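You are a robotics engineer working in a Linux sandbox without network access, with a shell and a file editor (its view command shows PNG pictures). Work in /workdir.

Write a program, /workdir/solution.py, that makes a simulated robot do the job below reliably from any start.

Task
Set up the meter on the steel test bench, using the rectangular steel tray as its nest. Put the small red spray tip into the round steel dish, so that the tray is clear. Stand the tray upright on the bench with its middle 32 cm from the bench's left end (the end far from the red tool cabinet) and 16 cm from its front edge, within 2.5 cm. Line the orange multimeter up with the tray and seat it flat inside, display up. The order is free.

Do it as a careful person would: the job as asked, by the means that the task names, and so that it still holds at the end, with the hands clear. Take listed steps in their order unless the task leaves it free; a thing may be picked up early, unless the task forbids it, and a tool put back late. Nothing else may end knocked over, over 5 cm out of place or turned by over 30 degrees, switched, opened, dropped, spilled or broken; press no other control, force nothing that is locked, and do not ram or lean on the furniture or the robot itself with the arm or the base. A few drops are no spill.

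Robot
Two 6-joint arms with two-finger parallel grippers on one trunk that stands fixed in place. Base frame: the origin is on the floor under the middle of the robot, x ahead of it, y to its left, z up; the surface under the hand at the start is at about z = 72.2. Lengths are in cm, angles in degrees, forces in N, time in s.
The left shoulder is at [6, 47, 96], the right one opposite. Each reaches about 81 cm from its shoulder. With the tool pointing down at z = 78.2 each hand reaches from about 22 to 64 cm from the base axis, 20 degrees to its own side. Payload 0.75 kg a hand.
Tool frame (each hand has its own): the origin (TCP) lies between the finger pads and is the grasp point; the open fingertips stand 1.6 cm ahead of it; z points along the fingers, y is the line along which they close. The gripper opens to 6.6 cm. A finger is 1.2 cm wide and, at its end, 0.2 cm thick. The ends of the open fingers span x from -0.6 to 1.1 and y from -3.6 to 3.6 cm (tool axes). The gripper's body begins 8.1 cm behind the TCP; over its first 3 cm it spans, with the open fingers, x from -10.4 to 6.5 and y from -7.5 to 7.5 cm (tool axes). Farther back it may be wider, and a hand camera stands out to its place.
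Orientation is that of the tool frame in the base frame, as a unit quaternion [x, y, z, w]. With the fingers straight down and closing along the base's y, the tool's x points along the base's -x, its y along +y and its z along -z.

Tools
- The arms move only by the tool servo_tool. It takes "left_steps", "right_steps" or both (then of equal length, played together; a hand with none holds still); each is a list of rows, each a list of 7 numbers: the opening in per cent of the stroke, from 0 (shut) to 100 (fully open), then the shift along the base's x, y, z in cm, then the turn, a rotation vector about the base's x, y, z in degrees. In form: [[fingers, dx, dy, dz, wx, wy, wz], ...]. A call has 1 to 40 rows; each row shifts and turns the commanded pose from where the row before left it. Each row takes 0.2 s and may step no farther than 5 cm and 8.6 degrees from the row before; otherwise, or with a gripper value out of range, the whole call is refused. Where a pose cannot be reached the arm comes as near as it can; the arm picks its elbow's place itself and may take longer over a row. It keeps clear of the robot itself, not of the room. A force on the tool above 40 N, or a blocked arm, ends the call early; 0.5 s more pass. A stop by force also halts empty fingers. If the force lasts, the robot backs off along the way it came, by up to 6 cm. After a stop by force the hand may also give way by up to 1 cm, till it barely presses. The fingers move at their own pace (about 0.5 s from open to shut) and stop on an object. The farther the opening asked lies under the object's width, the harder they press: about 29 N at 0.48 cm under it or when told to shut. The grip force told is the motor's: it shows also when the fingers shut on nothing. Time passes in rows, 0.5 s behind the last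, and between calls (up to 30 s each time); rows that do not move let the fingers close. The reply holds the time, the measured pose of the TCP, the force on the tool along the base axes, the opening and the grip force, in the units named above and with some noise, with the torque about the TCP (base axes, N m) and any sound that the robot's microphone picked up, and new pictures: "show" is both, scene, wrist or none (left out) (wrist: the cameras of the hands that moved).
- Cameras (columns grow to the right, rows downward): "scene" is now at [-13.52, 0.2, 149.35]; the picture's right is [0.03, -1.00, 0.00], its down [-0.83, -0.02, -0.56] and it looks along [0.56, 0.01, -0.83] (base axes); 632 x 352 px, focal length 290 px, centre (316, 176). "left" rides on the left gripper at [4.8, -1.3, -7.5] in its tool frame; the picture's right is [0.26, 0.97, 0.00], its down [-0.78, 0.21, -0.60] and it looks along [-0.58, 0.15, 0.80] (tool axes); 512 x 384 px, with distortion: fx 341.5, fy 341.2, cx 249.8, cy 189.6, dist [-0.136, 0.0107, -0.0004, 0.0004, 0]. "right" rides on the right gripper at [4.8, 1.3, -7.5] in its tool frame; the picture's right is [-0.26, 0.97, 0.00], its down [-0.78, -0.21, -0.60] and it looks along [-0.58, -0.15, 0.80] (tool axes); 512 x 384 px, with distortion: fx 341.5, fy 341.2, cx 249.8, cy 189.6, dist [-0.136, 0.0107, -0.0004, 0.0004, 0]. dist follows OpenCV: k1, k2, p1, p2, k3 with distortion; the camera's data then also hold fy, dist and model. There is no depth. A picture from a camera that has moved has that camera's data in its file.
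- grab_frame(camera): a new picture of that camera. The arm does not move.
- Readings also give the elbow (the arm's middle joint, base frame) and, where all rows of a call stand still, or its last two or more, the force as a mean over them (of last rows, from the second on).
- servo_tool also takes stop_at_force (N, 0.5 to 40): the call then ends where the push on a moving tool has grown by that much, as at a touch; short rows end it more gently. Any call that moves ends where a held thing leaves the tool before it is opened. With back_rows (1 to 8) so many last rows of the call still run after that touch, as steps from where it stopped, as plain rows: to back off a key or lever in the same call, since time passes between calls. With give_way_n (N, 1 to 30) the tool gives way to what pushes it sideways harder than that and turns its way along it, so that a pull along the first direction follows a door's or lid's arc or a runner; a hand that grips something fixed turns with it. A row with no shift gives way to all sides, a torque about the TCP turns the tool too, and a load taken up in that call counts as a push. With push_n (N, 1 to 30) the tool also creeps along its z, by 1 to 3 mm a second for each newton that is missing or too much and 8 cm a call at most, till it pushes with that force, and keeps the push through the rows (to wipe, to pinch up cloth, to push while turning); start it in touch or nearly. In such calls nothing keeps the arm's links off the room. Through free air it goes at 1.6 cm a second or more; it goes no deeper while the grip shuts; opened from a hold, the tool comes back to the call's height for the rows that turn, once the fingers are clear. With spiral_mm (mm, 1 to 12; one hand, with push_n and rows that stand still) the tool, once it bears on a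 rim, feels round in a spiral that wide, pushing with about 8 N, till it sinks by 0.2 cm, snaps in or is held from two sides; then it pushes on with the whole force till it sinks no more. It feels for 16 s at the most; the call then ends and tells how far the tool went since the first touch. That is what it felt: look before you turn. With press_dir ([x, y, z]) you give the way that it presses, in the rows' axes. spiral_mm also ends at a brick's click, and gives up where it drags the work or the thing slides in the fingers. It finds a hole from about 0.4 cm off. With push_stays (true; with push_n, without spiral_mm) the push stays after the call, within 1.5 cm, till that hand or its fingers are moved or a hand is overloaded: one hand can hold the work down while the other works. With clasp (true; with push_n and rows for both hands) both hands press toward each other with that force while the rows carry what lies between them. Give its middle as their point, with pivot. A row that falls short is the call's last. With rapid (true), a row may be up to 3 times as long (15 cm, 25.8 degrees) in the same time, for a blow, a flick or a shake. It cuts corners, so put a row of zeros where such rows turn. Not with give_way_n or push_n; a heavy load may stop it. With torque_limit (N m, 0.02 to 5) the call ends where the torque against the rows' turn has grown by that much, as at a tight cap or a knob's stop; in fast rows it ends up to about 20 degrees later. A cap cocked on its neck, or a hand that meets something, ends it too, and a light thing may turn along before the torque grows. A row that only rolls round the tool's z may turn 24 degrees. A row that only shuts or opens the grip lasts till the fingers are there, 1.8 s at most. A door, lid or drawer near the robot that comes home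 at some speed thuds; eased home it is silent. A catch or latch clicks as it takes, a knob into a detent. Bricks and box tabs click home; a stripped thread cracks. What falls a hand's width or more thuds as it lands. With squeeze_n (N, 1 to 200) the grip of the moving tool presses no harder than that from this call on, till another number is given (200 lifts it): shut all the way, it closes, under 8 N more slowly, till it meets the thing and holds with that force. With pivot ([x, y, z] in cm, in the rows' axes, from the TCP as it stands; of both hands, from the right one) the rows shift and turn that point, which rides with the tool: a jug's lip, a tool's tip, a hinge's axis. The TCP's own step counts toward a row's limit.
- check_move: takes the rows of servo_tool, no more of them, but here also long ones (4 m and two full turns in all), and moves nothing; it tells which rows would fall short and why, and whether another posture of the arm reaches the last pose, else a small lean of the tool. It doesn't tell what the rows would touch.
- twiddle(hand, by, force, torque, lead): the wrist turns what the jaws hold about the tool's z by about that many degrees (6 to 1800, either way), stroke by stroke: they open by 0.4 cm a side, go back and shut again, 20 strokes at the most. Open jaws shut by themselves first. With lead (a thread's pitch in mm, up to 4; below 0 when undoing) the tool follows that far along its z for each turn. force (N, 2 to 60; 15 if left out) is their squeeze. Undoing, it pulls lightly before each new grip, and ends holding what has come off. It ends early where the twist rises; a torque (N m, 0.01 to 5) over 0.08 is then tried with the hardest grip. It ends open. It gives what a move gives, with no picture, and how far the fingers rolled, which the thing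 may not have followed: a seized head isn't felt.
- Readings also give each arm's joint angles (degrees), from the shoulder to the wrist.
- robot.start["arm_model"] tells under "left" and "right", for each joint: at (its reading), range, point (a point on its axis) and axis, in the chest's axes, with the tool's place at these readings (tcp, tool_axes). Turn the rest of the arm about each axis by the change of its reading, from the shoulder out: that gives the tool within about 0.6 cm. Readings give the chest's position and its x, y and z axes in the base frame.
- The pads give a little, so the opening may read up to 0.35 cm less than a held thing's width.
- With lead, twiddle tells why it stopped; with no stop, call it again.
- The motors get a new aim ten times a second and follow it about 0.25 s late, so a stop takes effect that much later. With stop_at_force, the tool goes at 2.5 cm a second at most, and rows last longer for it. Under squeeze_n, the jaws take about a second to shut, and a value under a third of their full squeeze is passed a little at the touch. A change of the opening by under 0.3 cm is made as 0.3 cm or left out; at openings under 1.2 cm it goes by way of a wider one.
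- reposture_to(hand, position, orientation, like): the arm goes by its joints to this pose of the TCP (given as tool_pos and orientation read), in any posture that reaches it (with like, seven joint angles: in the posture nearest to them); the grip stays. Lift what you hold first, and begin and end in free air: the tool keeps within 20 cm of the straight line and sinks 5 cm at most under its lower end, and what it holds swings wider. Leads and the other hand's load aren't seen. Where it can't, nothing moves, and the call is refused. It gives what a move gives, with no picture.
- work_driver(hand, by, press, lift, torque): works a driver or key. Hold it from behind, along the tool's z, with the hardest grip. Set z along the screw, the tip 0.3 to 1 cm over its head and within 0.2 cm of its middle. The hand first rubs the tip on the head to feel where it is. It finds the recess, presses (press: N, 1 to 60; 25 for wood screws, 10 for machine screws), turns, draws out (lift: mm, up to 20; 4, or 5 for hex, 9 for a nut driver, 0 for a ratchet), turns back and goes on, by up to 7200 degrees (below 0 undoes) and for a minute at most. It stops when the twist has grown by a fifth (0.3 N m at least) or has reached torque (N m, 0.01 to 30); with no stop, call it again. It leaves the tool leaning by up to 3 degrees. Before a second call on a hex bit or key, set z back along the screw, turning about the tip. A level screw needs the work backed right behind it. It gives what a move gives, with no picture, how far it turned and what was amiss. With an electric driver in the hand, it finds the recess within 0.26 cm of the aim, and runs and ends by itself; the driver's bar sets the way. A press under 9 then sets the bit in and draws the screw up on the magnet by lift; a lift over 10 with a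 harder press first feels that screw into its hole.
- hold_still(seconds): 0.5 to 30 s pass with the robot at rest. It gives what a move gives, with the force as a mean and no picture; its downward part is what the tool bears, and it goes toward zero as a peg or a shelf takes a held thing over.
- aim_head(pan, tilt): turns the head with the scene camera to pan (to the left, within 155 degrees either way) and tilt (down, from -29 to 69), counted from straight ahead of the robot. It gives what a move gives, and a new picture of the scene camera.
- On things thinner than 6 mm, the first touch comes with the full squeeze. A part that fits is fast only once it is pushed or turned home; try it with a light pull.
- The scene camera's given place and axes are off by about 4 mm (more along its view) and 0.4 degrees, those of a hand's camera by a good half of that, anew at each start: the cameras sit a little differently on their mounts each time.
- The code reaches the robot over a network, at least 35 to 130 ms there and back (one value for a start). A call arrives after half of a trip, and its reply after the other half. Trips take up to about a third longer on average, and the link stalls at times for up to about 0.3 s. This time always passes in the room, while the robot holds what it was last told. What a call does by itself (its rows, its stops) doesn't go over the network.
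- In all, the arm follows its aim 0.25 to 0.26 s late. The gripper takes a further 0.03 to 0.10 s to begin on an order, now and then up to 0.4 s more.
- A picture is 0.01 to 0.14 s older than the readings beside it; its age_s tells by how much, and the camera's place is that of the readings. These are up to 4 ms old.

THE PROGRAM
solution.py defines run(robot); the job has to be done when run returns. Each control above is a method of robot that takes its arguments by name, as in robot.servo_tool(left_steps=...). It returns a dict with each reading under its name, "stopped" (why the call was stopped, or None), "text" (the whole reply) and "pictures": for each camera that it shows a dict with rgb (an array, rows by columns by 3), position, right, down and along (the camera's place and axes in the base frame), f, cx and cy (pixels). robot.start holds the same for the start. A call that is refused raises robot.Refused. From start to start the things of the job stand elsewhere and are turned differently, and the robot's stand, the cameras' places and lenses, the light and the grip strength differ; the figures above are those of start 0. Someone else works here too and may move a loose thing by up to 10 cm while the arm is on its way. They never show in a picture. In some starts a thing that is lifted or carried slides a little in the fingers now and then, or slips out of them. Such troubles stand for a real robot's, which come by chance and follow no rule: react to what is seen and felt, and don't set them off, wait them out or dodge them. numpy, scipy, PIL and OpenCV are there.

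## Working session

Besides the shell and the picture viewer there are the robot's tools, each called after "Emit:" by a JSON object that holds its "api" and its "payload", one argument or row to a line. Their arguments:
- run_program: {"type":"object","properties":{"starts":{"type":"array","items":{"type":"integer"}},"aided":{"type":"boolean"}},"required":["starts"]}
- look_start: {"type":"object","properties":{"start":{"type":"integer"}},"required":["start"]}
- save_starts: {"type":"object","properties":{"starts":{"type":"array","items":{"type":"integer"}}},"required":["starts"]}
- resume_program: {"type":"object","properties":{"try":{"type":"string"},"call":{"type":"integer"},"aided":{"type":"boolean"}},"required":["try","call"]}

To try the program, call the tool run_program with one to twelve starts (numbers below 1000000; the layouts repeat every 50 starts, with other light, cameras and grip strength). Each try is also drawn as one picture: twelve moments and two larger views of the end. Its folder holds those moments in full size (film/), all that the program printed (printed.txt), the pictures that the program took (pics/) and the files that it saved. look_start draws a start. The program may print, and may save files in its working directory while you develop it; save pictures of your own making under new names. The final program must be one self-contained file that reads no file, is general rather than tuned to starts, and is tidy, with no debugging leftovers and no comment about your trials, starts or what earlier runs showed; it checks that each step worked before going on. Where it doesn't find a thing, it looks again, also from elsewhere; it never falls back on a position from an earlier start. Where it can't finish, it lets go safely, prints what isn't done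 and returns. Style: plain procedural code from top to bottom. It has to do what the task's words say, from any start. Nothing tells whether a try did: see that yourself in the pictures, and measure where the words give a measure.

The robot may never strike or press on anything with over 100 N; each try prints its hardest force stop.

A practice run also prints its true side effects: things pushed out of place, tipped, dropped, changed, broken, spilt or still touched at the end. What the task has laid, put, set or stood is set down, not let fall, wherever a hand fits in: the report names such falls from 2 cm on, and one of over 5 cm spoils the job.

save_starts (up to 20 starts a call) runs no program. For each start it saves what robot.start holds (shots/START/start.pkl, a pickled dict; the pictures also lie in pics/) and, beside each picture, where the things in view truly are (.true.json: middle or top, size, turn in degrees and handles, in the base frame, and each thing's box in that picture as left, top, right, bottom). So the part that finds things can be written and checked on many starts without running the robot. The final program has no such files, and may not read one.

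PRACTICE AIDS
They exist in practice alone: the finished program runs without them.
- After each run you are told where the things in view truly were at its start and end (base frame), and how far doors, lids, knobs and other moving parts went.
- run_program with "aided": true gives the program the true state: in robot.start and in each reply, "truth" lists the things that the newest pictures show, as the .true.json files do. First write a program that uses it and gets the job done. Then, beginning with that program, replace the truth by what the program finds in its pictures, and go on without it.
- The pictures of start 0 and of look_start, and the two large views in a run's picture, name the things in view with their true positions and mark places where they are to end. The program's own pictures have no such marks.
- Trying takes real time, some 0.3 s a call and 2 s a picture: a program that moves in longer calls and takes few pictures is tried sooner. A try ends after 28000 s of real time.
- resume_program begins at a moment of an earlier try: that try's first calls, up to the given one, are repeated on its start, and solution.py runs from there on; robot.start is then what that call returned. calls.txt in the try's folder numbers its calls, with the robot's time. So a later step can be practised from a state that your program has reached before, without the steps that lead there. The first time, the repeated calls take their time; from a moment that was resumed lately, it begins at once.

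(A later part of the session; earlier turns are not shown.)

View /workdir/viz/m.png

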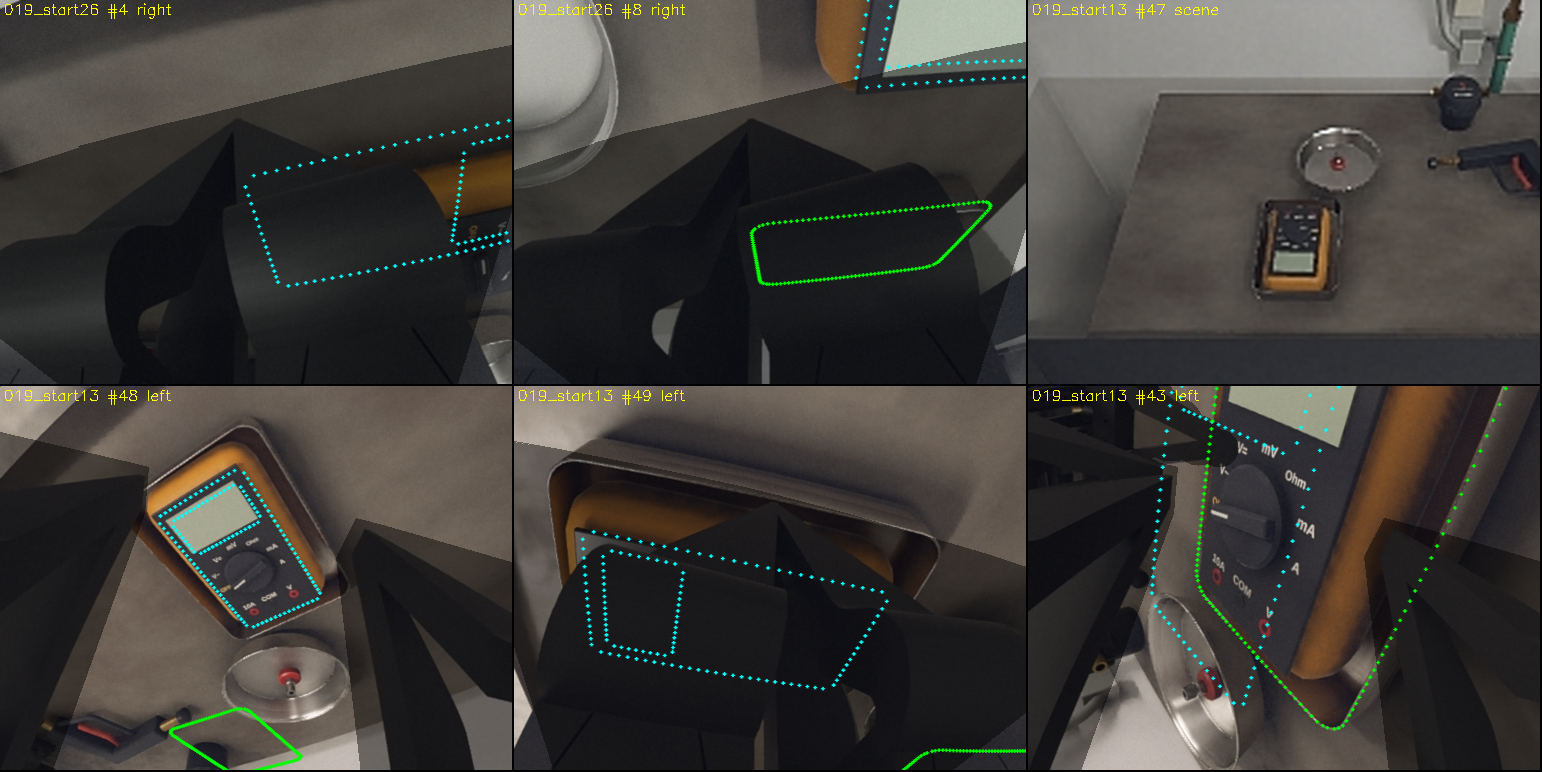

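```bash
cd /workdir; wc -l src/*.py; cat src/a_see.py
```

```text
  393 src/a_see.py
  269 src/b_arm.py
  226 src/c_plan.py
  434 src/d_job.py
 1322 total
"""Sets up the multimeter in the steel tray.

The tray is carried to its place by one wall and the red tip is put into the dish. The meter is wider than a
gripper opens, so both hands clasp it between their lower fingertips, turn it if need be, and seat it.
Before each step the head camera surveys the bench; the hand cameras then refine what it found.
Poses of things are [x, y, z of the underside, heading of the short axis, tilt about x, tilt about y].
"""
import cv2
import numpy as np
from numpy.linalg import norm
from scipy.spatial.transform import Rotation as Rot
import copy, pickle, time  # DEV
LOG = []  # DEV
np.set_printoptions(precision=2, suppress=True, linewidth=220)  # DEV

BENCH_Z = 72.2
BENCH_DEPTH = 57.5                       # the robot's platform hides the front edge, so it is reckoned from the back
FROM_LEFT, FROM_FRONT = 32.0, 16.0
METER = np.array([4.9, 8.0, 5.6])        # half width, half length, height
PLATE = np.array([3.8, 6.83, 4.65])      # the meter's dark face: half width, half length, height
DISPLAY = np.array([3.05, 2.5, 5.97])    # half width, from, to
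TRAY = np.array([6.48, 8.98, 3.5])       # half width, half length, height
DISH = np.array([7.4, 7.4, 4.2])
TRAY_FLOOR, DISH_FLOOR = 0.4, 1.4
PLATFORM = np.array([18.7, 78.0, 84.0])  # the robot's own platform: front, underside, top
GRID = np.stack(np.meshgrid(np.arange(0, 95, 0.5), np.arange(-80, 70, 0.5), indexing="ij"), -1)
UP = np.array([0.0, 0.0, 1.0])
FLAT = np.array([1, 1, 1e-3, 1, 1e-3, 1e-3])


# ---------------------------------------------------------------- geometry

def unit(v):
    return v / (norm(v, axis=-1, keepdims=True) + 1e-12)


def heading(degrees):
    angle = np.radians(degrees)
    return np.stack([np.cos(angle), np.sin(angle), 0 * angle], -1)


def bearing(v):
    return np.degrees(np.arctan2(v[..., 1], v[..., 0]))


def wrap(degrees, period=360):
    return (degrees + period / 2) % period - period / 2


def spin(vector):
    return cv2.Rodrigues(np.array(vector, float))[0]


def spin_of(matrix):
    return Rot.from_matrix(matrix).as_rotvec()


def axes_of(degrees):
    return np.array([heading(degrees)[:2], heading(degrees + 90)[:2]])


def at_height(xy, height):
    return np.concatenate([xy, np.full(xy.shape[:-1] + (1,), BENCH_Z + height)], -1)


def flat_pose(xy, turn=0.0):
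    return np.array([xy[0], xy[1], BENCH_Z, turn, 0, 0], float)


def place(points, pose, pivot=None):
    """Model points at one pose or many; the tilt turns about pivot."""
    many = pose.reshape(-1, 6)
    zero = np.zeros(len(many))
    turn = Rot.from_rotvec(np.c_[zero, zero, many[:, 3]], degrees=True).as_matrix()
    tilt = Rot.from_rotvec(np.c_[many[:, 4:6], zero], degrees=True).as_matrix()
    about = many[:, None, :3] if pivot is None else pivot
    out = (points @ turn.transpose(0, 2, 1) + many[:, None, :3] - about) @ tilt.transpose(0, 2, 1) + about
    return out.reshape(pose.shape[:-1] + points.shape)


def outline(half_x, y0, y1, z, spacing, radius=0.01):
    """Points along a rectangle with rounded corners, and their outward normals."""
    corners = np.array([[-half_x, y0, z], [half_x, y0, z], [half_x, y1, z], [-half_x, y1, z]])
    points = np.vstack([np.linspace(a, b, max(2, int(norm(b - a) / spacing)) + 2)[1:-1]
                        for a, b in zip(corners, np.roll(corners, -1, 0))])
    core = np.clip(points, corners[0] + [radius, radius, 0], corners[2] - [radius, radius, 0])
    normals = unit(points - core)
    return core + radius * normals, normals


def beyond(xy, pose, size):
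    """How far points lie outside a thing's footprint; below zero inside it."""
    over = np.abs((xy[..., :2] - pose[:2]) @ axes_of(pose[3]).T) - size[:2] + 1.5
    return norm(np.maximum(over, 0), axis=-1) + np.minimum(over.max(-1), 0) - 1.5


def disc(radius):
    return cv2.getStructuringElement(cv2.MORPH_ELLIPSE, (int(4 * radius) + 1,) * 2)


# ---------------------------------------------------------------- pictures

def project(pic, points):
    q = (points - pic["position"]) @ np.array([pic["right"], pic["down"], pic["along"]]).T
    depth = np.maximum(q[..., 2], 0.5)
    x, y = q[..., 0] / depth, q[..., 1] / depth
    if "dist" in pic:
        k1, k2, p1, p2 = pic["dist"][:4]
        r = np.minimum(x * x + y * y, 2.0)
        s = 1 + k1 * r + k2 * r * r
        x, y = x * s + 2 * p1 * x * y + p2 * (r + 2 * x * x), y * s + p1 * (r + 2 * y * y) + 2 * p2 * x * y
    return np.stack([pic["cx"] + pic["f"] * x, pic["cy"] + pic.get("fy", pic["f"]) * y], -1)


def sample(image, pixels):
    """Bilinear values of an image at any array of pixels."""
    flat = pixels.reshape(-1, 2).astype(np.float32)
    n = len(flat)
    flat = np.vstack([flat, np.zeros((-n % 512, 2), np.float32)]).reshape(-1, 512, 2)
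    out = cv2.remap(image, flat, None, cv2.INTER_LINEAR, borderMode=cv2.BORDER_CONSTANT, borderValue=0)
    return out.reshape((-1,) + image.shape[2:])[:n].reshape(pixels.shape[:-1] + image.shape[2:])


def read(pic, layers, points):
    """The values of each layer where a picture shows these points."""
    return np.moveaxis(sample(np.dstack(layers).astype(np.float32), project(pic, points)), -1, 0)


def blur(image, sigma):
    return cv2.GaussianBlur(image.astype(np.float32), (0, 0), sigma)


def lightness(pic, sigma):
    return blur(np.log(pic["rgb"].mean(2) + 8.0), sigma)


def orangeness(pic):
    r, g, b = blur(pic["rgb"], 0.6).transpose(2, 0, 1)
    hue = (g - b) / np.maximum(r - b, 1)
    vivid = np.clip(((r - b) / (r + g + b + 25) - 0.17) / 0.12, 0, 1)
    return vivid * np.clip((hue - 0.2) / 0.15, 0, 1) * np.clip((0.95 - hue) / 0.15, 0, 1)


def redness(pic):
    r, g, b = blur(pic["rgb"], 0.6).transpose(2, 0, 1)
    hue = (g - b) / np.maximum(r - b, 1)
    return np.clip(((r - g) / (r + g + 20) - 0.14) / 0.12, 0, 1) * np.clip((0.4 - hue) / 0.15, 0, 1)


def against_bench(pic):
    """How much lighter and how much bluer than the bench each pixel of a scene picture is."""
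    logs = blur(np.log(pic["rgb"] + 8.0), 0.7)
    middle = read(pic, [logs, pic["free"]], at_height(GRID[66:120, 110:210], 0))
    logs -= np.median(middle[:3, middle[3] > 0.99], axis=1)
    return logs.mean(2), logs[..., 2] - logs[..., 0]


def without(pic, pose, size, margin=0.3):
    """A picture in which a thing no longer counts as free view."""
    ring = outline(size[0] + margin, -size[1] - margin, size[1] + margin, 0, 1.0, 1.5)[0]
    points = place(np.vstack([ring, ring + UP * min(size[2], PLATE[2])]), pose)
    points = points[(points - pic["position"]) @ pic["along"] > 1]
    free = pic["free"].copy()
    if len(points) > 2:
        cv2.fillConvexPoly(free, cv2.convexHull(project(pic, points).astype(np.int32)), 0)
    return dict(pic, free=free)


# ---------------------------------------------------------------- fitting models

def search(score, guess, spread, rounds=9, count=900):
    """Cross-entropy search for the pose with the best score."""
    rng = np.random.default_rng(0)
    poses = guess + rng.normal(size=(3 * count, 6)) * spread
    for k in range(rounds):
        value = score(poses) - 0.006 * (((poses - guess) / spread) ** 2).sum(1)
        best = poses[np.argsort(-value)[:40]]
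        step = (best[rng.integers(0, 40, count)] - best[rng.integers(0, 40, count)]) * 0.5
        step += rng.normal(size=(count, 6)) * spread * 0.1 * 0.7 ** k
        poses = np.vstack([best, best[rng.integers(0, 20, count)] + step])
    return best[0], score(best[:1])[0]


def scan(score, places, turns):
    """The best pose near the best of many places, and its score."""
    poses = np.vstack([np.c_[at_height(places, 0), np.tile([turn, 0, 0], (len(places), 1))] for turn in turns])
    values = np.concatenate([score(part) for part in np.array_split(poses, len(poses) // 4000 + 1)])
    found = []
    for _ in range(6):
        best = poses[values.argmax()]
        values[norm(poses[:, :2] - best[:2], axis=1) < 3] = -9
        found.append(search(score, best, FLAT * [1.5, 1.5, 1, 8, 1, 1], 6, 200))
    return max(found, key=lambda pair: pair[1])


def fit_edges(pic, points, normals, respond, pose, guess, spread, pivot, reaches):
    """Draws a model's edges onto the picture's. Gives the pose, its covariance, the share of the edges
    in view, and the share of these that were found."""
    tangents = np.cross(UP, normals)
    for reach in reaches:
        at = project(pic, place(points, pose, pivot))
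        across = unit(project(pic, place(points + 0.02 * tangents, pose, pivot)) - at)[:, ::-1] * [1, -1]
        across *= np.sign(((project(pic, place(points + 0.02 * normals, pose, pivot)) - at) * across).sum(1))[:, None]
        offsets = np.arange(-reach - 1, reach + 1.01, 0.25)
        pixels = at[:, None] + offsets[:, None] * across[:, None]
        strength = respond(pixels)
        free = sample(pic["free"], pixels).min(1) > 0.99
        peak = (strength * np.exp(-0.5 * (offsets / (1.2 * reach)) ** 2)).argmax(1)
        top = strength[np.arange(len(peak)), peak]
        near = np.clip(strength - 0.6 * top[:, None], 0, None) * (np.abs(offsets - offsets[peak, None]) < 1.6)
        target = at + ((near * offsets).sum(1) / (near.sum(1) + 1e-9))[:, None] * across
        found = free & (top > 1)
        for _ in range(4):
            trial = project(pic, place(points, pose + np.vstack([np.zeros(6), 0.01 * np.eye(6)]), pivot))
            miss = ((trial - target) * across).sum(-1)
            slope = (miss[1:] - miss[0]).T / 0.01
            weight = found * np.minimum(top / 3, 1) / (1 + (miss[0] / max(0.3 * reach, 0.5)) ** 2) ** 2
            firmness = slope.T @ (slope * weight[:, None])
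            pull = slope.T @ (weight * miss[0]) + (pose - guess) / spread ** 2
            pose = pose - np.linalg.solve(firmness + np.diag(1 / spread ** 2), pull)
    return {"pose": pose, "doubt": np.linalg.inv(firmness / 4 + np.diag(0.1 / spread ** 2)), "view": free.mean(),
            "found": (found & (np.abs(miss[0]) < 1.2)).sum() / max(free.sum(), 1)}


def fit_meter(pic, guess, spread, pivot=None):
    """Fits the meter near a guess: first by its colours, then by the edges of its face and display."""
    scale = pic["f"] / norm(guess[:3] - pic["position"])
    eye = (pic["position"] - guess[:3]) @ spin(UP * np.radians(guess[3]))
    plate, plate_out = outline(PLATE[0], -PLATE[1], PLATE[1], PLATE[2], 0.5)
    plate[(plate_out * (eye - plate)).sum(1) > 0, 2] -= 0.2
    window, window_out = outline(*DISPLAY, PLATE[2] + 0.02, 0.4)
    edges, brighter = np.vstack([plate, window]), np.vstack([plate_out, -window_out])
    ring, out = outline(METER[0] - 0.3, 0.3 - METER[1], METER[1] - 0.3, 3.4, 1.6)
    ring = ring[(out * unit(eye - ring)).sum(1) > -0.35]
    face = np.array([[x, y, PLATE[2]] for x in (-3.1, -1, 1, 3.1) for y in (-6.1, -3.5, -1, 1.7)])
    glass = np.array([[x, y, PLATE[2]] for x in (-2.4, -0.8, 0.8, 2.4) for y in (3.1, 4.2, 5.3)])
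    around, out = outline(METER[0] + 1, -METER[1] - 1, METER[1] + 1, 2.2, 2.5)
    around[:, 2] -= 2 * np.clip(out @ unit(eye), 0, 1)
    groups = [ring, face, glass, around, (edges + 0.4 * brighter)[::3], (edges - 0.4 * brighter)[::3]]
    probes, parts = np.vstack(groups), np.cumsum([len(group) for group in groups[:-1]])
    logs = blur(np.log(pic["rgb"] + 10.0), max(0.5, 0.17 * scale))
    layers = np.dstack([blur(orangeness(pic), max(0.5, 0.25 * scale)), logs[..., 1], np.ones_like(pic["free"]), logs[..., 0]])
    layers *= pic["free"][..., None]

    def score(poses):
        *patches, bright, dark = np.split(sample(layers, project(pic, place(probes, poses, pivot))), parts, 1)
        r, f, g, a = (patch.sum(1).T for patch in patches)
        contrast = np.clip(g[1] / (g[2] + 0.01) - f[1] / (f[2] + 0.01), -1, 1.3) * np.minimum(g[2] / 6, 1) * np.minimum(f[2] / 6, 1)
        seen = bright[..., 2] * dark[..., 2] > 0.99
        steps = (np.clip(2 * (bright - dark)[..., 3], -1, 1) * seen).mean(1) / (0.7 * seen.mean(1) + 0.3)
        return r[0] / (0.7 * r[2] + 0.3 * len(ring)) + 0.5 * contrast + 2 * steps - f[0] / len(face) - g[0] / len(glass) - a[0] / len(around)

    red, green = blur(pic["rgb"][..., 0], 0.6), blur(pic["rgb"][..., 1], 0.6)

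    def respond(pixels):
        return np.gradient(np.vstack([sample(red, pixels[:len(plate)]), sample(green, pixels[len(plate):])]), axis=1)

    reach = max(2.0, 0.6 * scale)
    return fit_edges(pic, edges, brighter, respond, search(score, guess, spread)[0], guess, spread, pivot,
                     np.maximum([reach, reach / 2, reach / 4, 0], 1.5))


def fit_vessel(pic, size, guess, spread, pivot=None):
    """Fits the tray or the dish near a guess in a hand's picture, by its thin bright rim and the foot of its far wall."""
    scale = pic["f"] / norm(guess[:3] - pic["position"])
    light = lightness(pic, 1.0)
    rim, out = outline(size[0], -size[1], size[1], size[2] - 0.03, 0.4, 1.5 if size is TRAY else size[0] - 0.01)
    far = (unit(place(rim, guess) - pic["position"]) * place(out, guess * [0, 0, 0, 1, 0, 0])).sum(1) > 0.25
    foot = (rim - 0.55 * out - (size[2] - 0.7) * UP)[far][::2]
    probes, weights = np.vstack([rim[::2], foot]), np.r_[np.ones(len(rim[::2])), np.full(len(foot), 0.8)]
    edges = np.clip(np.hypot(*np.gradient(light)) / 0.03, 0, 1) + np.clip((light - lightness(pic, 3.0)) / 0.06, 0, 1)
    free = cv2.erode(pic["free"], np.ones((7, 7)))
    layers = np.dstack([blur(edges, 0.12 * scale) * free, free])

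    def score(poses):
        value, seen = np.average(sample(layers, project(pic, place(probes, poses, pivot))), 1, weights).T
        return value / (0.7 * seen + 0.3)

    def respond(pixels):
        profile = cv2.blur(sample(light, pixels), (1, 3))
        padded = np.pad(profile, ((0, 0), (10, 10)), "edge")
        before, after = padded[:, :-20], padded[:, 20:]
        return np.maximum(profile - (before + after) / 2, 0) / 0.03 + np.abs(after - before) / 0.2

    fits = [fit_edges(pic, rim, out, respond, pose, guess, spread, pivot, [max(4, 0.3 * scale), 3.5, 3])
            for pose in (search(score, guess, spread)[0], guess)]
    return max(fits, key=lambda fit: fit["found"] - 0.02 * norm((fit["pose"] - guess) / spread) ** 2)


# ---------------------------------------------------------------- finding things

def find_bench(pic):
    """The bench's turn and how far out its back edge and its left end lie, or None. Beyond them it is paler."""
    light, blue = against_bench(pic)

    def steps(turn, along, across, axis):
        grid = np.stack(np.meshgrid(along, across, indexing="ij"), -1) @ axes_of(turn)
        pale, free = np.moveaxis(read(pic, [light + 2 * blue, pic["free"]], at_height(grid, 0)), axis + 1, 1)
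        inside = np.clip((0.6 - np.abs(pale[:-7])) / 0.3, 0, 1) * free[:-7] * free[7:]
        return (np.clip(pale[7:] - pale[5:-2], -0.5, 0.5) * inside).mean(1)

    along, across, turns = np.arange(50, 105, 0.25), np.arange(-10, 70, 0.25), np.arange(-10, 10.1, 0.25)
    backs = np.array([steps(turn, along, across[:160], 0) for turn in turns])
    k, edge = np.unravel_index(backs.argmax(), backs.shape)
    lefts = steps(turns[k], along[edge + 6] - np.arange(2, 26, 0.5), across, 1)
    if min(backs.max(), lefts.max()) < 0.06:
        return None
    return {"turn": turns[k], "back": along[edge + 6], "left": across[lefts.argmax() + 6]}


def on_bench(bench, xy, margin):
    along, across = np.moveaxis(xy[..., :2] @ axes_of(bench["turn"]).T, -1, 0)
    return (np.abs(bench["back"] - BENCH_DEPTH / 2 - along) < BENCH_DEPTH / 2 - margin) & (across < bench["left"] - margin)


def find_meter(pic, bench):
    """The meter's pose anywhere on the bench, or None."""
    orange, free = read(pic, [orangeness(pic), pic["free"]], at_height(GRID, 3))
    ring = cv2.circle(np.zeros((41, 41), np.float32), (20, 20), 13, 1, 10)
    middle = GRID.reshape(-1, 2)[(cv2.filter2D(orange * free, -1, ring) * on_bench(bench, GRID, 0)).argmax()]
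    for spread in (FLAT * [3, 3, 1, 45, 1, 1], np.array([3, 3, 1.5, 45, 10, 10])):
        fits = [fit_meter(pic, flat_pose(middle, turn), spread) for turn in range(0, 360, 60)]
        fit = max(fits, key=lambda fit: fit["found"] * fit["view"] ** 0.5)
        print("   meter", fit["pose"], fit["view"], fit["found"])  # DEV
        if fit["view"] > 0.4 and fit["found"] > 0.8:
            return fit["pose"]
    return None


def find_tray(pic, bench):
    """The tray's pose in a scene picture, or None: its walls are darker than the bench and its plain floor."""
    dark = (lightness(pic, 2.5) - lightness(pic, 0.7)) / 0.12 * cv2.erode(pic["free"], np.ones((3, 3)))
    layers = np.clip(np.dstack([dark, np.abs(dark)]), -1, 1)
    rim, out = outline(TRAY[0] - 0.1, 0.1 - TRAY[1], TRAY[1] - 0.1, 2.7, 2.0)
    floor = np.array([[x, y, TRAY[2]] for x in (-3.5, 0, 3.5) for y in (-6, -3, 3, 6)])
    probes = np.vstack([rim, rim - 1.2 * UP, floor])

    def score(poses):
        values = sample(layers, project(pic, place(probes, poses)))
        toward = unit(pic["position"] - poses[:, :3])
        facing = np.abs((place(out, poses * [0, 0, 0, 1, 0, 0]) * toward[:, None]).sum(-1))
        weight = np.tile(np.minimum(facing + 0.1, 0.35), 2)
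        return (values[:, :2 * len(rim), 0] * weight).sum(1) / weight.sum(1) - 0.7 * values[:, 2 * len(rim):, 1].mean(1)

    places = np.stack(np.meshgrid(np.arange(22, 72, 0.8), np.arange(-25, 50, 0.8)), -1)
    pose, value = scan(score, places[on_bench(bench, places, 4)], np.arange(0, 180, 7.5))
    print("   tray", pose, value)  # DEV
    return pose if value > 0.22 else None


def find_dish(pic, bench):
    """The dish's pose in a scene picture, or None: its inside is brighter than all that lies round it."""
    layers = np.dstack([lightness(pic, 0.7), pic["free"]])
    ring = heading(np.arange(0, 360, 12))
    probes = np.vstack([ring * (DISH[0] + d) for d in (-1.8, -0.5, 0.8, 2.6)]) + UP * DISH[2]

    def score(poses):
        light, free = sample(layers, project(pic, place(probes, poses))).reshape(-1, 4, len(ring), 2).T
        step = np.clip(light[:, :2] - light[:, 2:].max(1, keepdims=True), -0.1, 0.35).mean(1)
        return (step * free.min(1)).sum(0) / np.maximum(free.min(1).sum(0), 18) / 0.35

    places = GRID[44::2, 80::2]
    pose, value = scan(score, places[on_bench(bench, places, 5)], [0])
    print("   dish", pose[:2], value)  # DEV
    return pose if value > 0.28 else None


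def find_tip(pic, bench):
    """Where the red disc of the tip lies, or None: a small round red patch with nothing red or black round it."""
    light = lightness(pic, 0.7)
    black = light < np.median(light[pic["free"] > 0]) - 0.9
    red, black = read(pic, [redness(pic) * pic["free"], black * pic["free"]], at_height(GRID, TRAY_FLOOR + 0.3))
    ring = np.float32(disc(3.5) - np.pad(disc(2), 3))
    value = cv2.filter2D(red, -1, np.float32(disc(1.5))) / 4 - cv2.filter2D(red + 0.4 * black, -1, ring) / 4
    value *= on_bench(bench, GRID, 0)
    middle = GRID.reshape(-1, 2)[value.argmax()]
    print("   tip", middle, value.max())  # DEV
    if value.max() < 1.0:
        return None
    fine = middle + np.stack(np.meshgrid(*[np.arange(-2.5, 2.51, 0.1)] * 2), -1)
    red = read(pic, [redness(pic), pic["free"]], at_height(fine, TRAY_FLOOR + 0.55))[0]
    hull = cv2.moments(cv2.convexHull(fine[red > 0.5 * red.max()].astype(np.float32)))
    return np.array([hull["m10"], hull["m01"]]) / hull["m00"] if hull["m00"] > 0.5 else None


def clutter_heights(pic):
    """Heights over the grid of the dark and the coloured things, each taken to be about as tall as it is wide."""
    light, blue, free = read(pic, [*against_bench(pic), pic["free"]], at_height(GRID, 1))
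    dark = np.uint8((blue > 0.16) & (light < 0.5) & (free > 0.9))
    heights = cv2.morphologyEx(dark | ((blue < -0.16) & (free > 0.9)), cv2.MORPH_OPEN, disc(0.5)) * np.float32(3.6)
    heights[cv2.morphologyEx(dark, cv2.MORPH_OPEN, disc(3.5)) > 0] = 9
    heights[cv2.dilate(cv2.morphologyEx(dark, cv2.MORPH_OPEN, disc(5.5)), disc(3)) > 0] = 30
    return heights
```

```bash
cd /workdir; cat src/b_arm.py
```

```text
# ---------------------------------------------------------------- the arms

HANDS = ("left", "right")
JOINTS = [0, 1, 3, 4, 5, 6]
SAG = np.array([0.0, 0.027, 0.009, 0.035, 0.023, 0.0])          # degrees for each cm of lever
FRICTION = np.array([0.14, 0.43, 0.26, 0.03, 0.15, 0.13])       # degrees, without load
STIFFNESS = np.array([230.0, 240.0, 510.0, 90.0, 200.0, 50.0])  # N cm for each degree
# What an arm's readings may be off by: its joints, its camera's place and axes, and a shift against the head camera.
OFFSETS = np.r_[1.0, 0.7, 0.7, 2.2, 2.2, 2.5, [0.2] * 3, [0.35] * 3, [0.7] * 3]
SLOTS = {"left": slice(0, 15), "right": slice(15, 30), "meter": slice(30, 33), "tray": slice(33, 36)}
OPENING = 6.6


def aim(toward, lean, roll=0.0):
    """Tool axes with the fingers leaning from straight down toward a heading."""
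    n, lean = heading(toward), np.radians(lean)
    z = n * np.sin(lean) - UP * np.cos(lean)
    x = -n * np.cos(lean) - UP * np.sin(lean)
    return np.c_[x, np.cross(z, x), z] @ spin(UP * np.radians(roll))


def new_job(robot):
    """All that is known: the arms, the things, and one Kalman filter over their errors."""
    start = robot.start
    job = {"robot": robot, "doubt": np.diag(np.r_[OFFSETS, OFFSETS, np.ones(6)] ** 2)}
    job.update(dict.fromkeys(("bench", "goal", "meter", "tray", "dish", "tip")))
    chest, axes = np.array(start["chest position"]), np.array(start["chest axes"])
    for hand in HANDS:
        model = start["arm_model"][hand]
        job[hand] = {"at": np.radians(model["at"])[JOINTS], "range": np.radians(model["range"])[JOINTS],
                     "points": chest + np.array(model["point"])[JOINTS] @ axes,
                     "axes": unit(np.array(model["axis"])[JOINTS] @ axes),
                     "tcp": chest + np.array(model["tcp"]) @ axes,
                     "tool": Rot.from_matrix((np.array(model["tool_axes"]) @ axes).T).as_matrix(),
                     "error": np.zeros(15), "touch": np.zeros(3), "grip": 100.0}
    take(job, start)
    for hand in HANDS:
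        relax(job[hand])
    return job


def forward(arm, q):
    """Tool place, tool axes, Jacobian and joint places at these joint angles."""
    turn, shift, axes, points = np.eye(3), np.zeros(3), [], []
    for axis, point, angle in zip(arm["axes"], arm["points"], q - arm["at"]):
        axes.append(turn @ axis)
        points.append(turn @ point + shift)
        step = spin(axes[-1] * angle)
        turn, shift = step @ turn, step @ (shift - points[-1]) + points[-1]
    p, axes, points = turn @ arm["tcp"] + shift, np.array(axes), np.array(points)
    return p, turn @ arm["tool"], np.vstack([np.cross(axes, p - points).T, axes.T]), points


def inverse(arm, p, tool, q):
    """Joint angles near q for a pose."""
    scale = np.r_[1, 1, 1, 20, 20, 20]
    for _ in range(40):
        at, axes, jac, _ = forward(arm, q)
        miss = np.r_[p - at, spin_of(tool @ axes.T)] * scale
        if norm(miss) < 0.005:
            break
        jac = jac * scale[:, None]
        step = np.linalg.solve(jac.T @ jac + 0.5 * np.eye(6), jac.T @ miss)
        q = np.clip(q + step * min(1, 0.3 / np.abs(step).max()), *arm["range"].T)
    return q


def error_map(arm, q):
    """How an arm's offsets shift and turn its camera about the tool point (cm, degrees)."""
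    _, tool, jac, _ = forward(arm, q)
    m = np.zeros((6, 15))
    m[:, :6] = jac * np.r_[[np.pi / 180] * 3, 1, 1, 1][:, None]
    m[:3, 6:9], m[3:, 9:12], m[:3, 12:] = tool, tool, np.eye(3)
    return m


def tool_error(arm, q):
    e = error_map(arm, q) @ (arm["error"] * np.r_[[1] * 6, [0] * 6, [1] * 3])
    return e[:3], spin(np.radians(e[3:]))


def lead(arm, q):
    """The pose to command so that the soft joints come to rest at q and press with the arm's push."""
    p, tool, jac, points = forward(arm, q)
    sag = SAG * jac[2]
    load = np.cross(jac[3:].T, p + tool @ arm["touch"] - points) @ arm["push"] / STIFFNESS
    friction = FRICTION + 0.45 * np.abs(sag + 0.5 * load)
    return forward(arm, q + np.radians(sag + load + arm["slack"] * friction + arm["bias"]))[:2]


def relax(arm):
    """The arm's command is now the one that holds it where it is."""
    arm["slack"], arm["bias"], arm["push"] = np.zeros(6), np.zeros(6), np.zeros(3)
    arm["command"] = lead(arm, arm["q"])


def take(job, reply):
    """Notes a reply's readings, corrected by what is known of each arm's offsets."""
    fresh = reply is not job.get("reply")  # DEV
    job["reply"] = reply
    for hand in HANDS:
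        arm = job[hand]
        arm["read"] = np.array(reply[hand + "_tool_pos"]), Rot.from_quat(reply[hand + "_orientation"]).as_matrix()
        arm["q"] = inverse(arm, *arm["read"], np.radians(reply[hand + "_joint angles"])[JOINTS])
        shift, turn = tool_error(arm, arm["q"])
        arm["p"], arm["R"] = arm["read"][0] + shift, turn @ arm["read"][1]
        arm["width"] = reply[hand + "_gripper_width"]
    if fresh: LOG.append(dict(reply=reply, job=copy.deepcopy({k: v for k, v in job.items() if k not in ("robot", "reply", "clutter")})))  # DEV


def between(a, b, t):
    return a[0] + t * (b[0] - a[0]), spin(t * spin_of(b[1] @ a[1].T)) @ a[1]


def row_count(a, b, step, turn):
    return int(max(1, np.ceil(norm(b[0] - a[0]) / step), np.ceil(np.degrees(norm(spin_of(b[1] @ a[1].T))) / turn)))


def play(job, commands, show, rest, **options):
    """Sends a list of commanded poses for each hand. False if the robot stopped short."""
    rows = {hand: [] for hand in commands}
    for poses in zip(*commands.values()):
        n = max(row_count(job[hand]["command"], pose, 4.8, 8.4) for hand, pose in zip(commands, poses))
        for hand, pose in zip(commands, poses):
            p, tool = job[hand]["command"]
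            row = np.r_[pose[0] - p, np.degrees(spin_of(pose[1] @ tool.T))] / n
            rows[hand] += [[job[hand]["grip"], *row.tolist()]] * n
            job[hand]["command"] = pose
    for hand in rows:
        rows[hand] += [[job[hand]["grip"], 0, 0, 0, 0, 0, 0]] * rest
    total = max(map(len, rows.values()))
    for first in range(0, total, 40):
        steps = {hand + "_steps": part[first:first + 40] for hand, part in rows.items()}
        take(job, job["robot"].servo_tool(show=show if first + 40 >= total else "none", **steps, **options))
        if job["reply"]["stopped"]:
            print("Stopped:", job["reply"]["stopped"])
            for hand in commands:
                relax(job[hand])
            return False
    return True


def move(job, ways, step=3.5, show="none", rest=1, learn=0.6, **options):
    """Takes each hand through its list of poses, and learns from what it then misses the last one by."""
    legs = {hand: list(zip([(job[hand]["p"], job[hand]["R"])] + way, way)) for hand, way in ways.items()}
    counts = np.max([[row_count(a, b, step, min(6.5, 3 * step)) for a, b in way] for way in legs.values()], axis=0)
    commands, aims = {hand: [] for hand in ways}, {}
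    for hand in ways:
        arm, q = job[hand], job[hand]["q"]
        for (a, b), n in zip(legs[hand], counts):
            for k in range(n):
                before, (p, tool) = q, between(a, b, (k + 1) / n)
                for _ in range(2):
                    shift, turn = tool_error(arm, q)
                    q = inverse(arm, p - shift, turn.T @ tool, q)
                arm["slack"] = np.clip(arm["slack"] + np.degrees(q - before) / 0.1, -1, 1)
                commands[hand].append(lead(arm, q))
        aims[hand] = q
    if not play(job, commands, show, rest, **options):
        return False
    for hand in ways:
        miss = np.degrees(aims[hand] - job[hand]["q"]) * [0, 1, 1, 0, 1, 0]
        job[hand]["bias"] = np.clip(job[hand]["bias"] + learn * miss, -1.5, 1.5)
        job[hand]["miss"] = ways[hand][-1][0] - job[hand]["p"]  # DEV
    print("   #%d" % (len(LOG) - 1), *["%s %s %s F%d" % (h[0], job[h]["miss"], np.degrees(job[h]["q"][3:]).round(), norm(job["reply"][h + "_force"])) for h in ways])  # DEV
    return all(norm(way[-1][0] - job[hand]["p"]) < 2.5 for hand, way in ways.items())


def set_grip(job, hand, width):
    job[hand]["grip"] = 100 * width / OPENING
    return play(job, {hand: []}, "none", 4)


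def travel(job, poses, show="none"):
    """Takes hands to these poses by a way that lies above everything on the bench."""
    def raised(p, tool):
        return np.r_[p[:2], max(p[2], BENCH_Z + 18)], tool

    return move(job, {hand: [raised(job[hand]["p"], job[hand]["R"]), raised(*pose), pose] for hand, pose in poses.items()},
                step=4.2, show=show, rest=2, learn=0.3)


def hand_balls(width):
    """Balls [x, y, z, radius] in tool axes that cover a hand."""
    finger = [[0.2, 0.1, 1.2, 0.6], [0.3, 0.3, 0, 0.9], [0.5, 0.6, -1.7, 1.3], [0.7, 0.8, -3.8, 1.9], [0.5, 1.2, -6.5, 2.2]]
    body = [[0, y, -9.8, 2.4] for y in (-5.3, -2, 2, 5.3)]
    body += [[4.6, 0, -8.3, 1.9], [-4, 0, -13, 2.2], [-8, 0, -11.5, 3.0], [0, 0, -14, 3.5], [0, 0, -19, 3.5]]
    return np.array([[x, side * (width / 2 + y), z, r] for side in (-1, 1) for x, y, z, r in finger] + body)


def mask_balls(pic, points, radii):
    depth = (points - pic["position"]) @ pic["along"]
    for centre, radius, far in zip(np.round(project(pic, points)).astype(int), radii, depth):
        if far > 3:
            cv2.circle(pic["free"], centre.tolist(), int(radius * pic["f"] / far + 0.5), 0, -1)


def scene_picture(job):
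    """The newest scene picture, with 1 in "free" where the robot does not hide the bench."""
    pic = job["reply"]["pictures"]["scene"]
    pic = dict(pic, free=np.ones(pic["rgb"].shape[:2], np.float32))
    for arm in (job[hand] for hand in HANDS):
        balls, joints = hand_balls(arm["width"]), forward(arm, arm["q"])[3]
        mask_balls(pic, arm["p"] + balls[:, :3] @ arm["R"].T, balls[:, 3] + 0.4)
        mask_balls(pic, np.linspace(joints[[1, 2]], joints[[2, 4]], 10).reshape(-1, 3), [4.5] * 20)
    platform = np.array([[x, y, PLATFORM[2]] for x in (PLATFORM[0] + 0.8, -15) for y in (-60, 60)])
    cv2.fillConvexPoly(pic["free"], cv2.convexHull(project(pic, platform).astype(np.int32)), 0)
    return pic


def hand_picture(job, hand):
    """A hand's newest picture, its place corrected by the arm's offsets, with 0 in "free" where hands are."""
    arm, other, pic = job[hand], job[HANDS[hand == "left"]], job["reply"]["pictures"][hand]
    tcp, tool = arm["read"]
    free = np.ones(pic["rgb"].shape[:2], np.float32)
    finger = np.linspace([[-0.55, 0, 2.0], [1.0, 0, 1.9], [1.0, 0.4, 1.9], [-0.55, 0.4, 2.0]],
                         [[-2.3, 0, -5.5], [4.0, 0, -5.5], [4.0, 3.3, -5.5], [-2.3, 3.3, -5.5]], 9).reshape(-1, 3)
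    for side in (-1, 1):
        points = tcp + (finger + [0, arm["width"] / 2 - 0.12, 0]) * [1, side, 1] @ tool.T
        cv2.fillConvexPoly(free, cv2.convexHull(project(pic, points).astype(np.int32)), 0)
    e = error_map(arm, arm["q"]) @ arm["error"]
    turn = spin(np.radians(e[3:]))
    pic = dict(pic, free=free, position=tcp + e[:3] + turn @ (pic["position"] - tcp), pivot=tcp + e[:3],
               **{name: turn @ pic[name] for name in ("right", "down", "along")})
    balls = hand_balls(other["width"])
    mask_balls(pic, other["p"] + balls[:, :3] @ other["R"].T, balls[:, 3] + 0.3)
    return pic


def note(job, name, pose):
    """Takes a thing's pose from the head camera, unless that only confirms what is known more exactly."""
    known, slot = job[name], SLOTS[name]
    if name == "tray" and known is not None and norm(pose[:2] - known[:2]) < 1.0 and abs(wrap(pose[3] - known[3], 180)) < 4:
        job["doubt"][slot, slot] += np.diag([0.02, 0.02, 0.3])
        return
    job[name] = pose
    job["doubt"][slot], job["doubt"][:, slot] = 0, 0
    job["doubt"][slot, slot] = np.diag([0.1, 0.1, 0.6] if name == "meter" else [0.25, 0.15, 2.5])


def observe(job, hand, name, least_view=0.2):
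    """Refines a thing's pose and an arm's offsets by that hand's picture. False if it does not show it there."""
    arm, known, pic = job[hand], job[name], hand_picture(job, hand)
    if name == "tray":
        pic = without(pic, job["meter"], METER)
    effect = np.zeros((6, 6))
    effect[:3, :3], effect[:3, 5] = np.eye(3), np.radians(np.cross(UP, known[:3] - pic["pivot"]))
    effect[[3, 4, 5], [5, 3, 4]] = 1
    m = np.zeros((6, 36))
    m[:, SLOTS[hand]], m[[0, 1, 3], SLOTS[name]] = -effect @ error_map(arm, arm["q"]), np.eye(3)
    job["doubt"][SLOTS[hand], SLOTS[hand]] += np.diag((0.08 * OFFSETS) ** 2)
    expected = m @ job["doubt"] @ m.T + np.diag(np.square([0.08, 0.08, 0.08, 0.3, 0.25, 0.25]))
    spread = 1.2 * np.sqrt(np.diag(expected)) + [0.3, 0.3, 0.2, 1, 0.7, 0.7]
    fit = fit_meter(pic, known, spread, pic["pivot"]) if name == "meter" else fit_vessel(pic, TRAY, known, spread, pic["pivot"])
    miss, weight = fit["pose"] - known, np.linalg.inv(expected + fit["doubt"])
    print("   observe", hand, name, miss, "view %.2f found %.2f chi %.1f" % (fit["view"], fit["found"], miss @ weight @ miss), np.sqrt(np.diag(fit["doubt"])))  # DEV
    if fit["view"] < least_view or fit["found"] < 0.7 or miss @ weight @ miss > 45:
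        return False
    gain = job["doubt"] @ m.T @ weight
    job["doubt"] = job["doubt"] - gain @ m @ job["doubt"]
    for key, slot in SLOTS.items():
        if key in HANDS:
            job[key]["error"] += (gain @ miss)[slot]
        elif job[key] is not None:
            job[key][[0, 1, 3]] += (gain @ miss)[slot]
    take(job, job["reply"])
    return True
```

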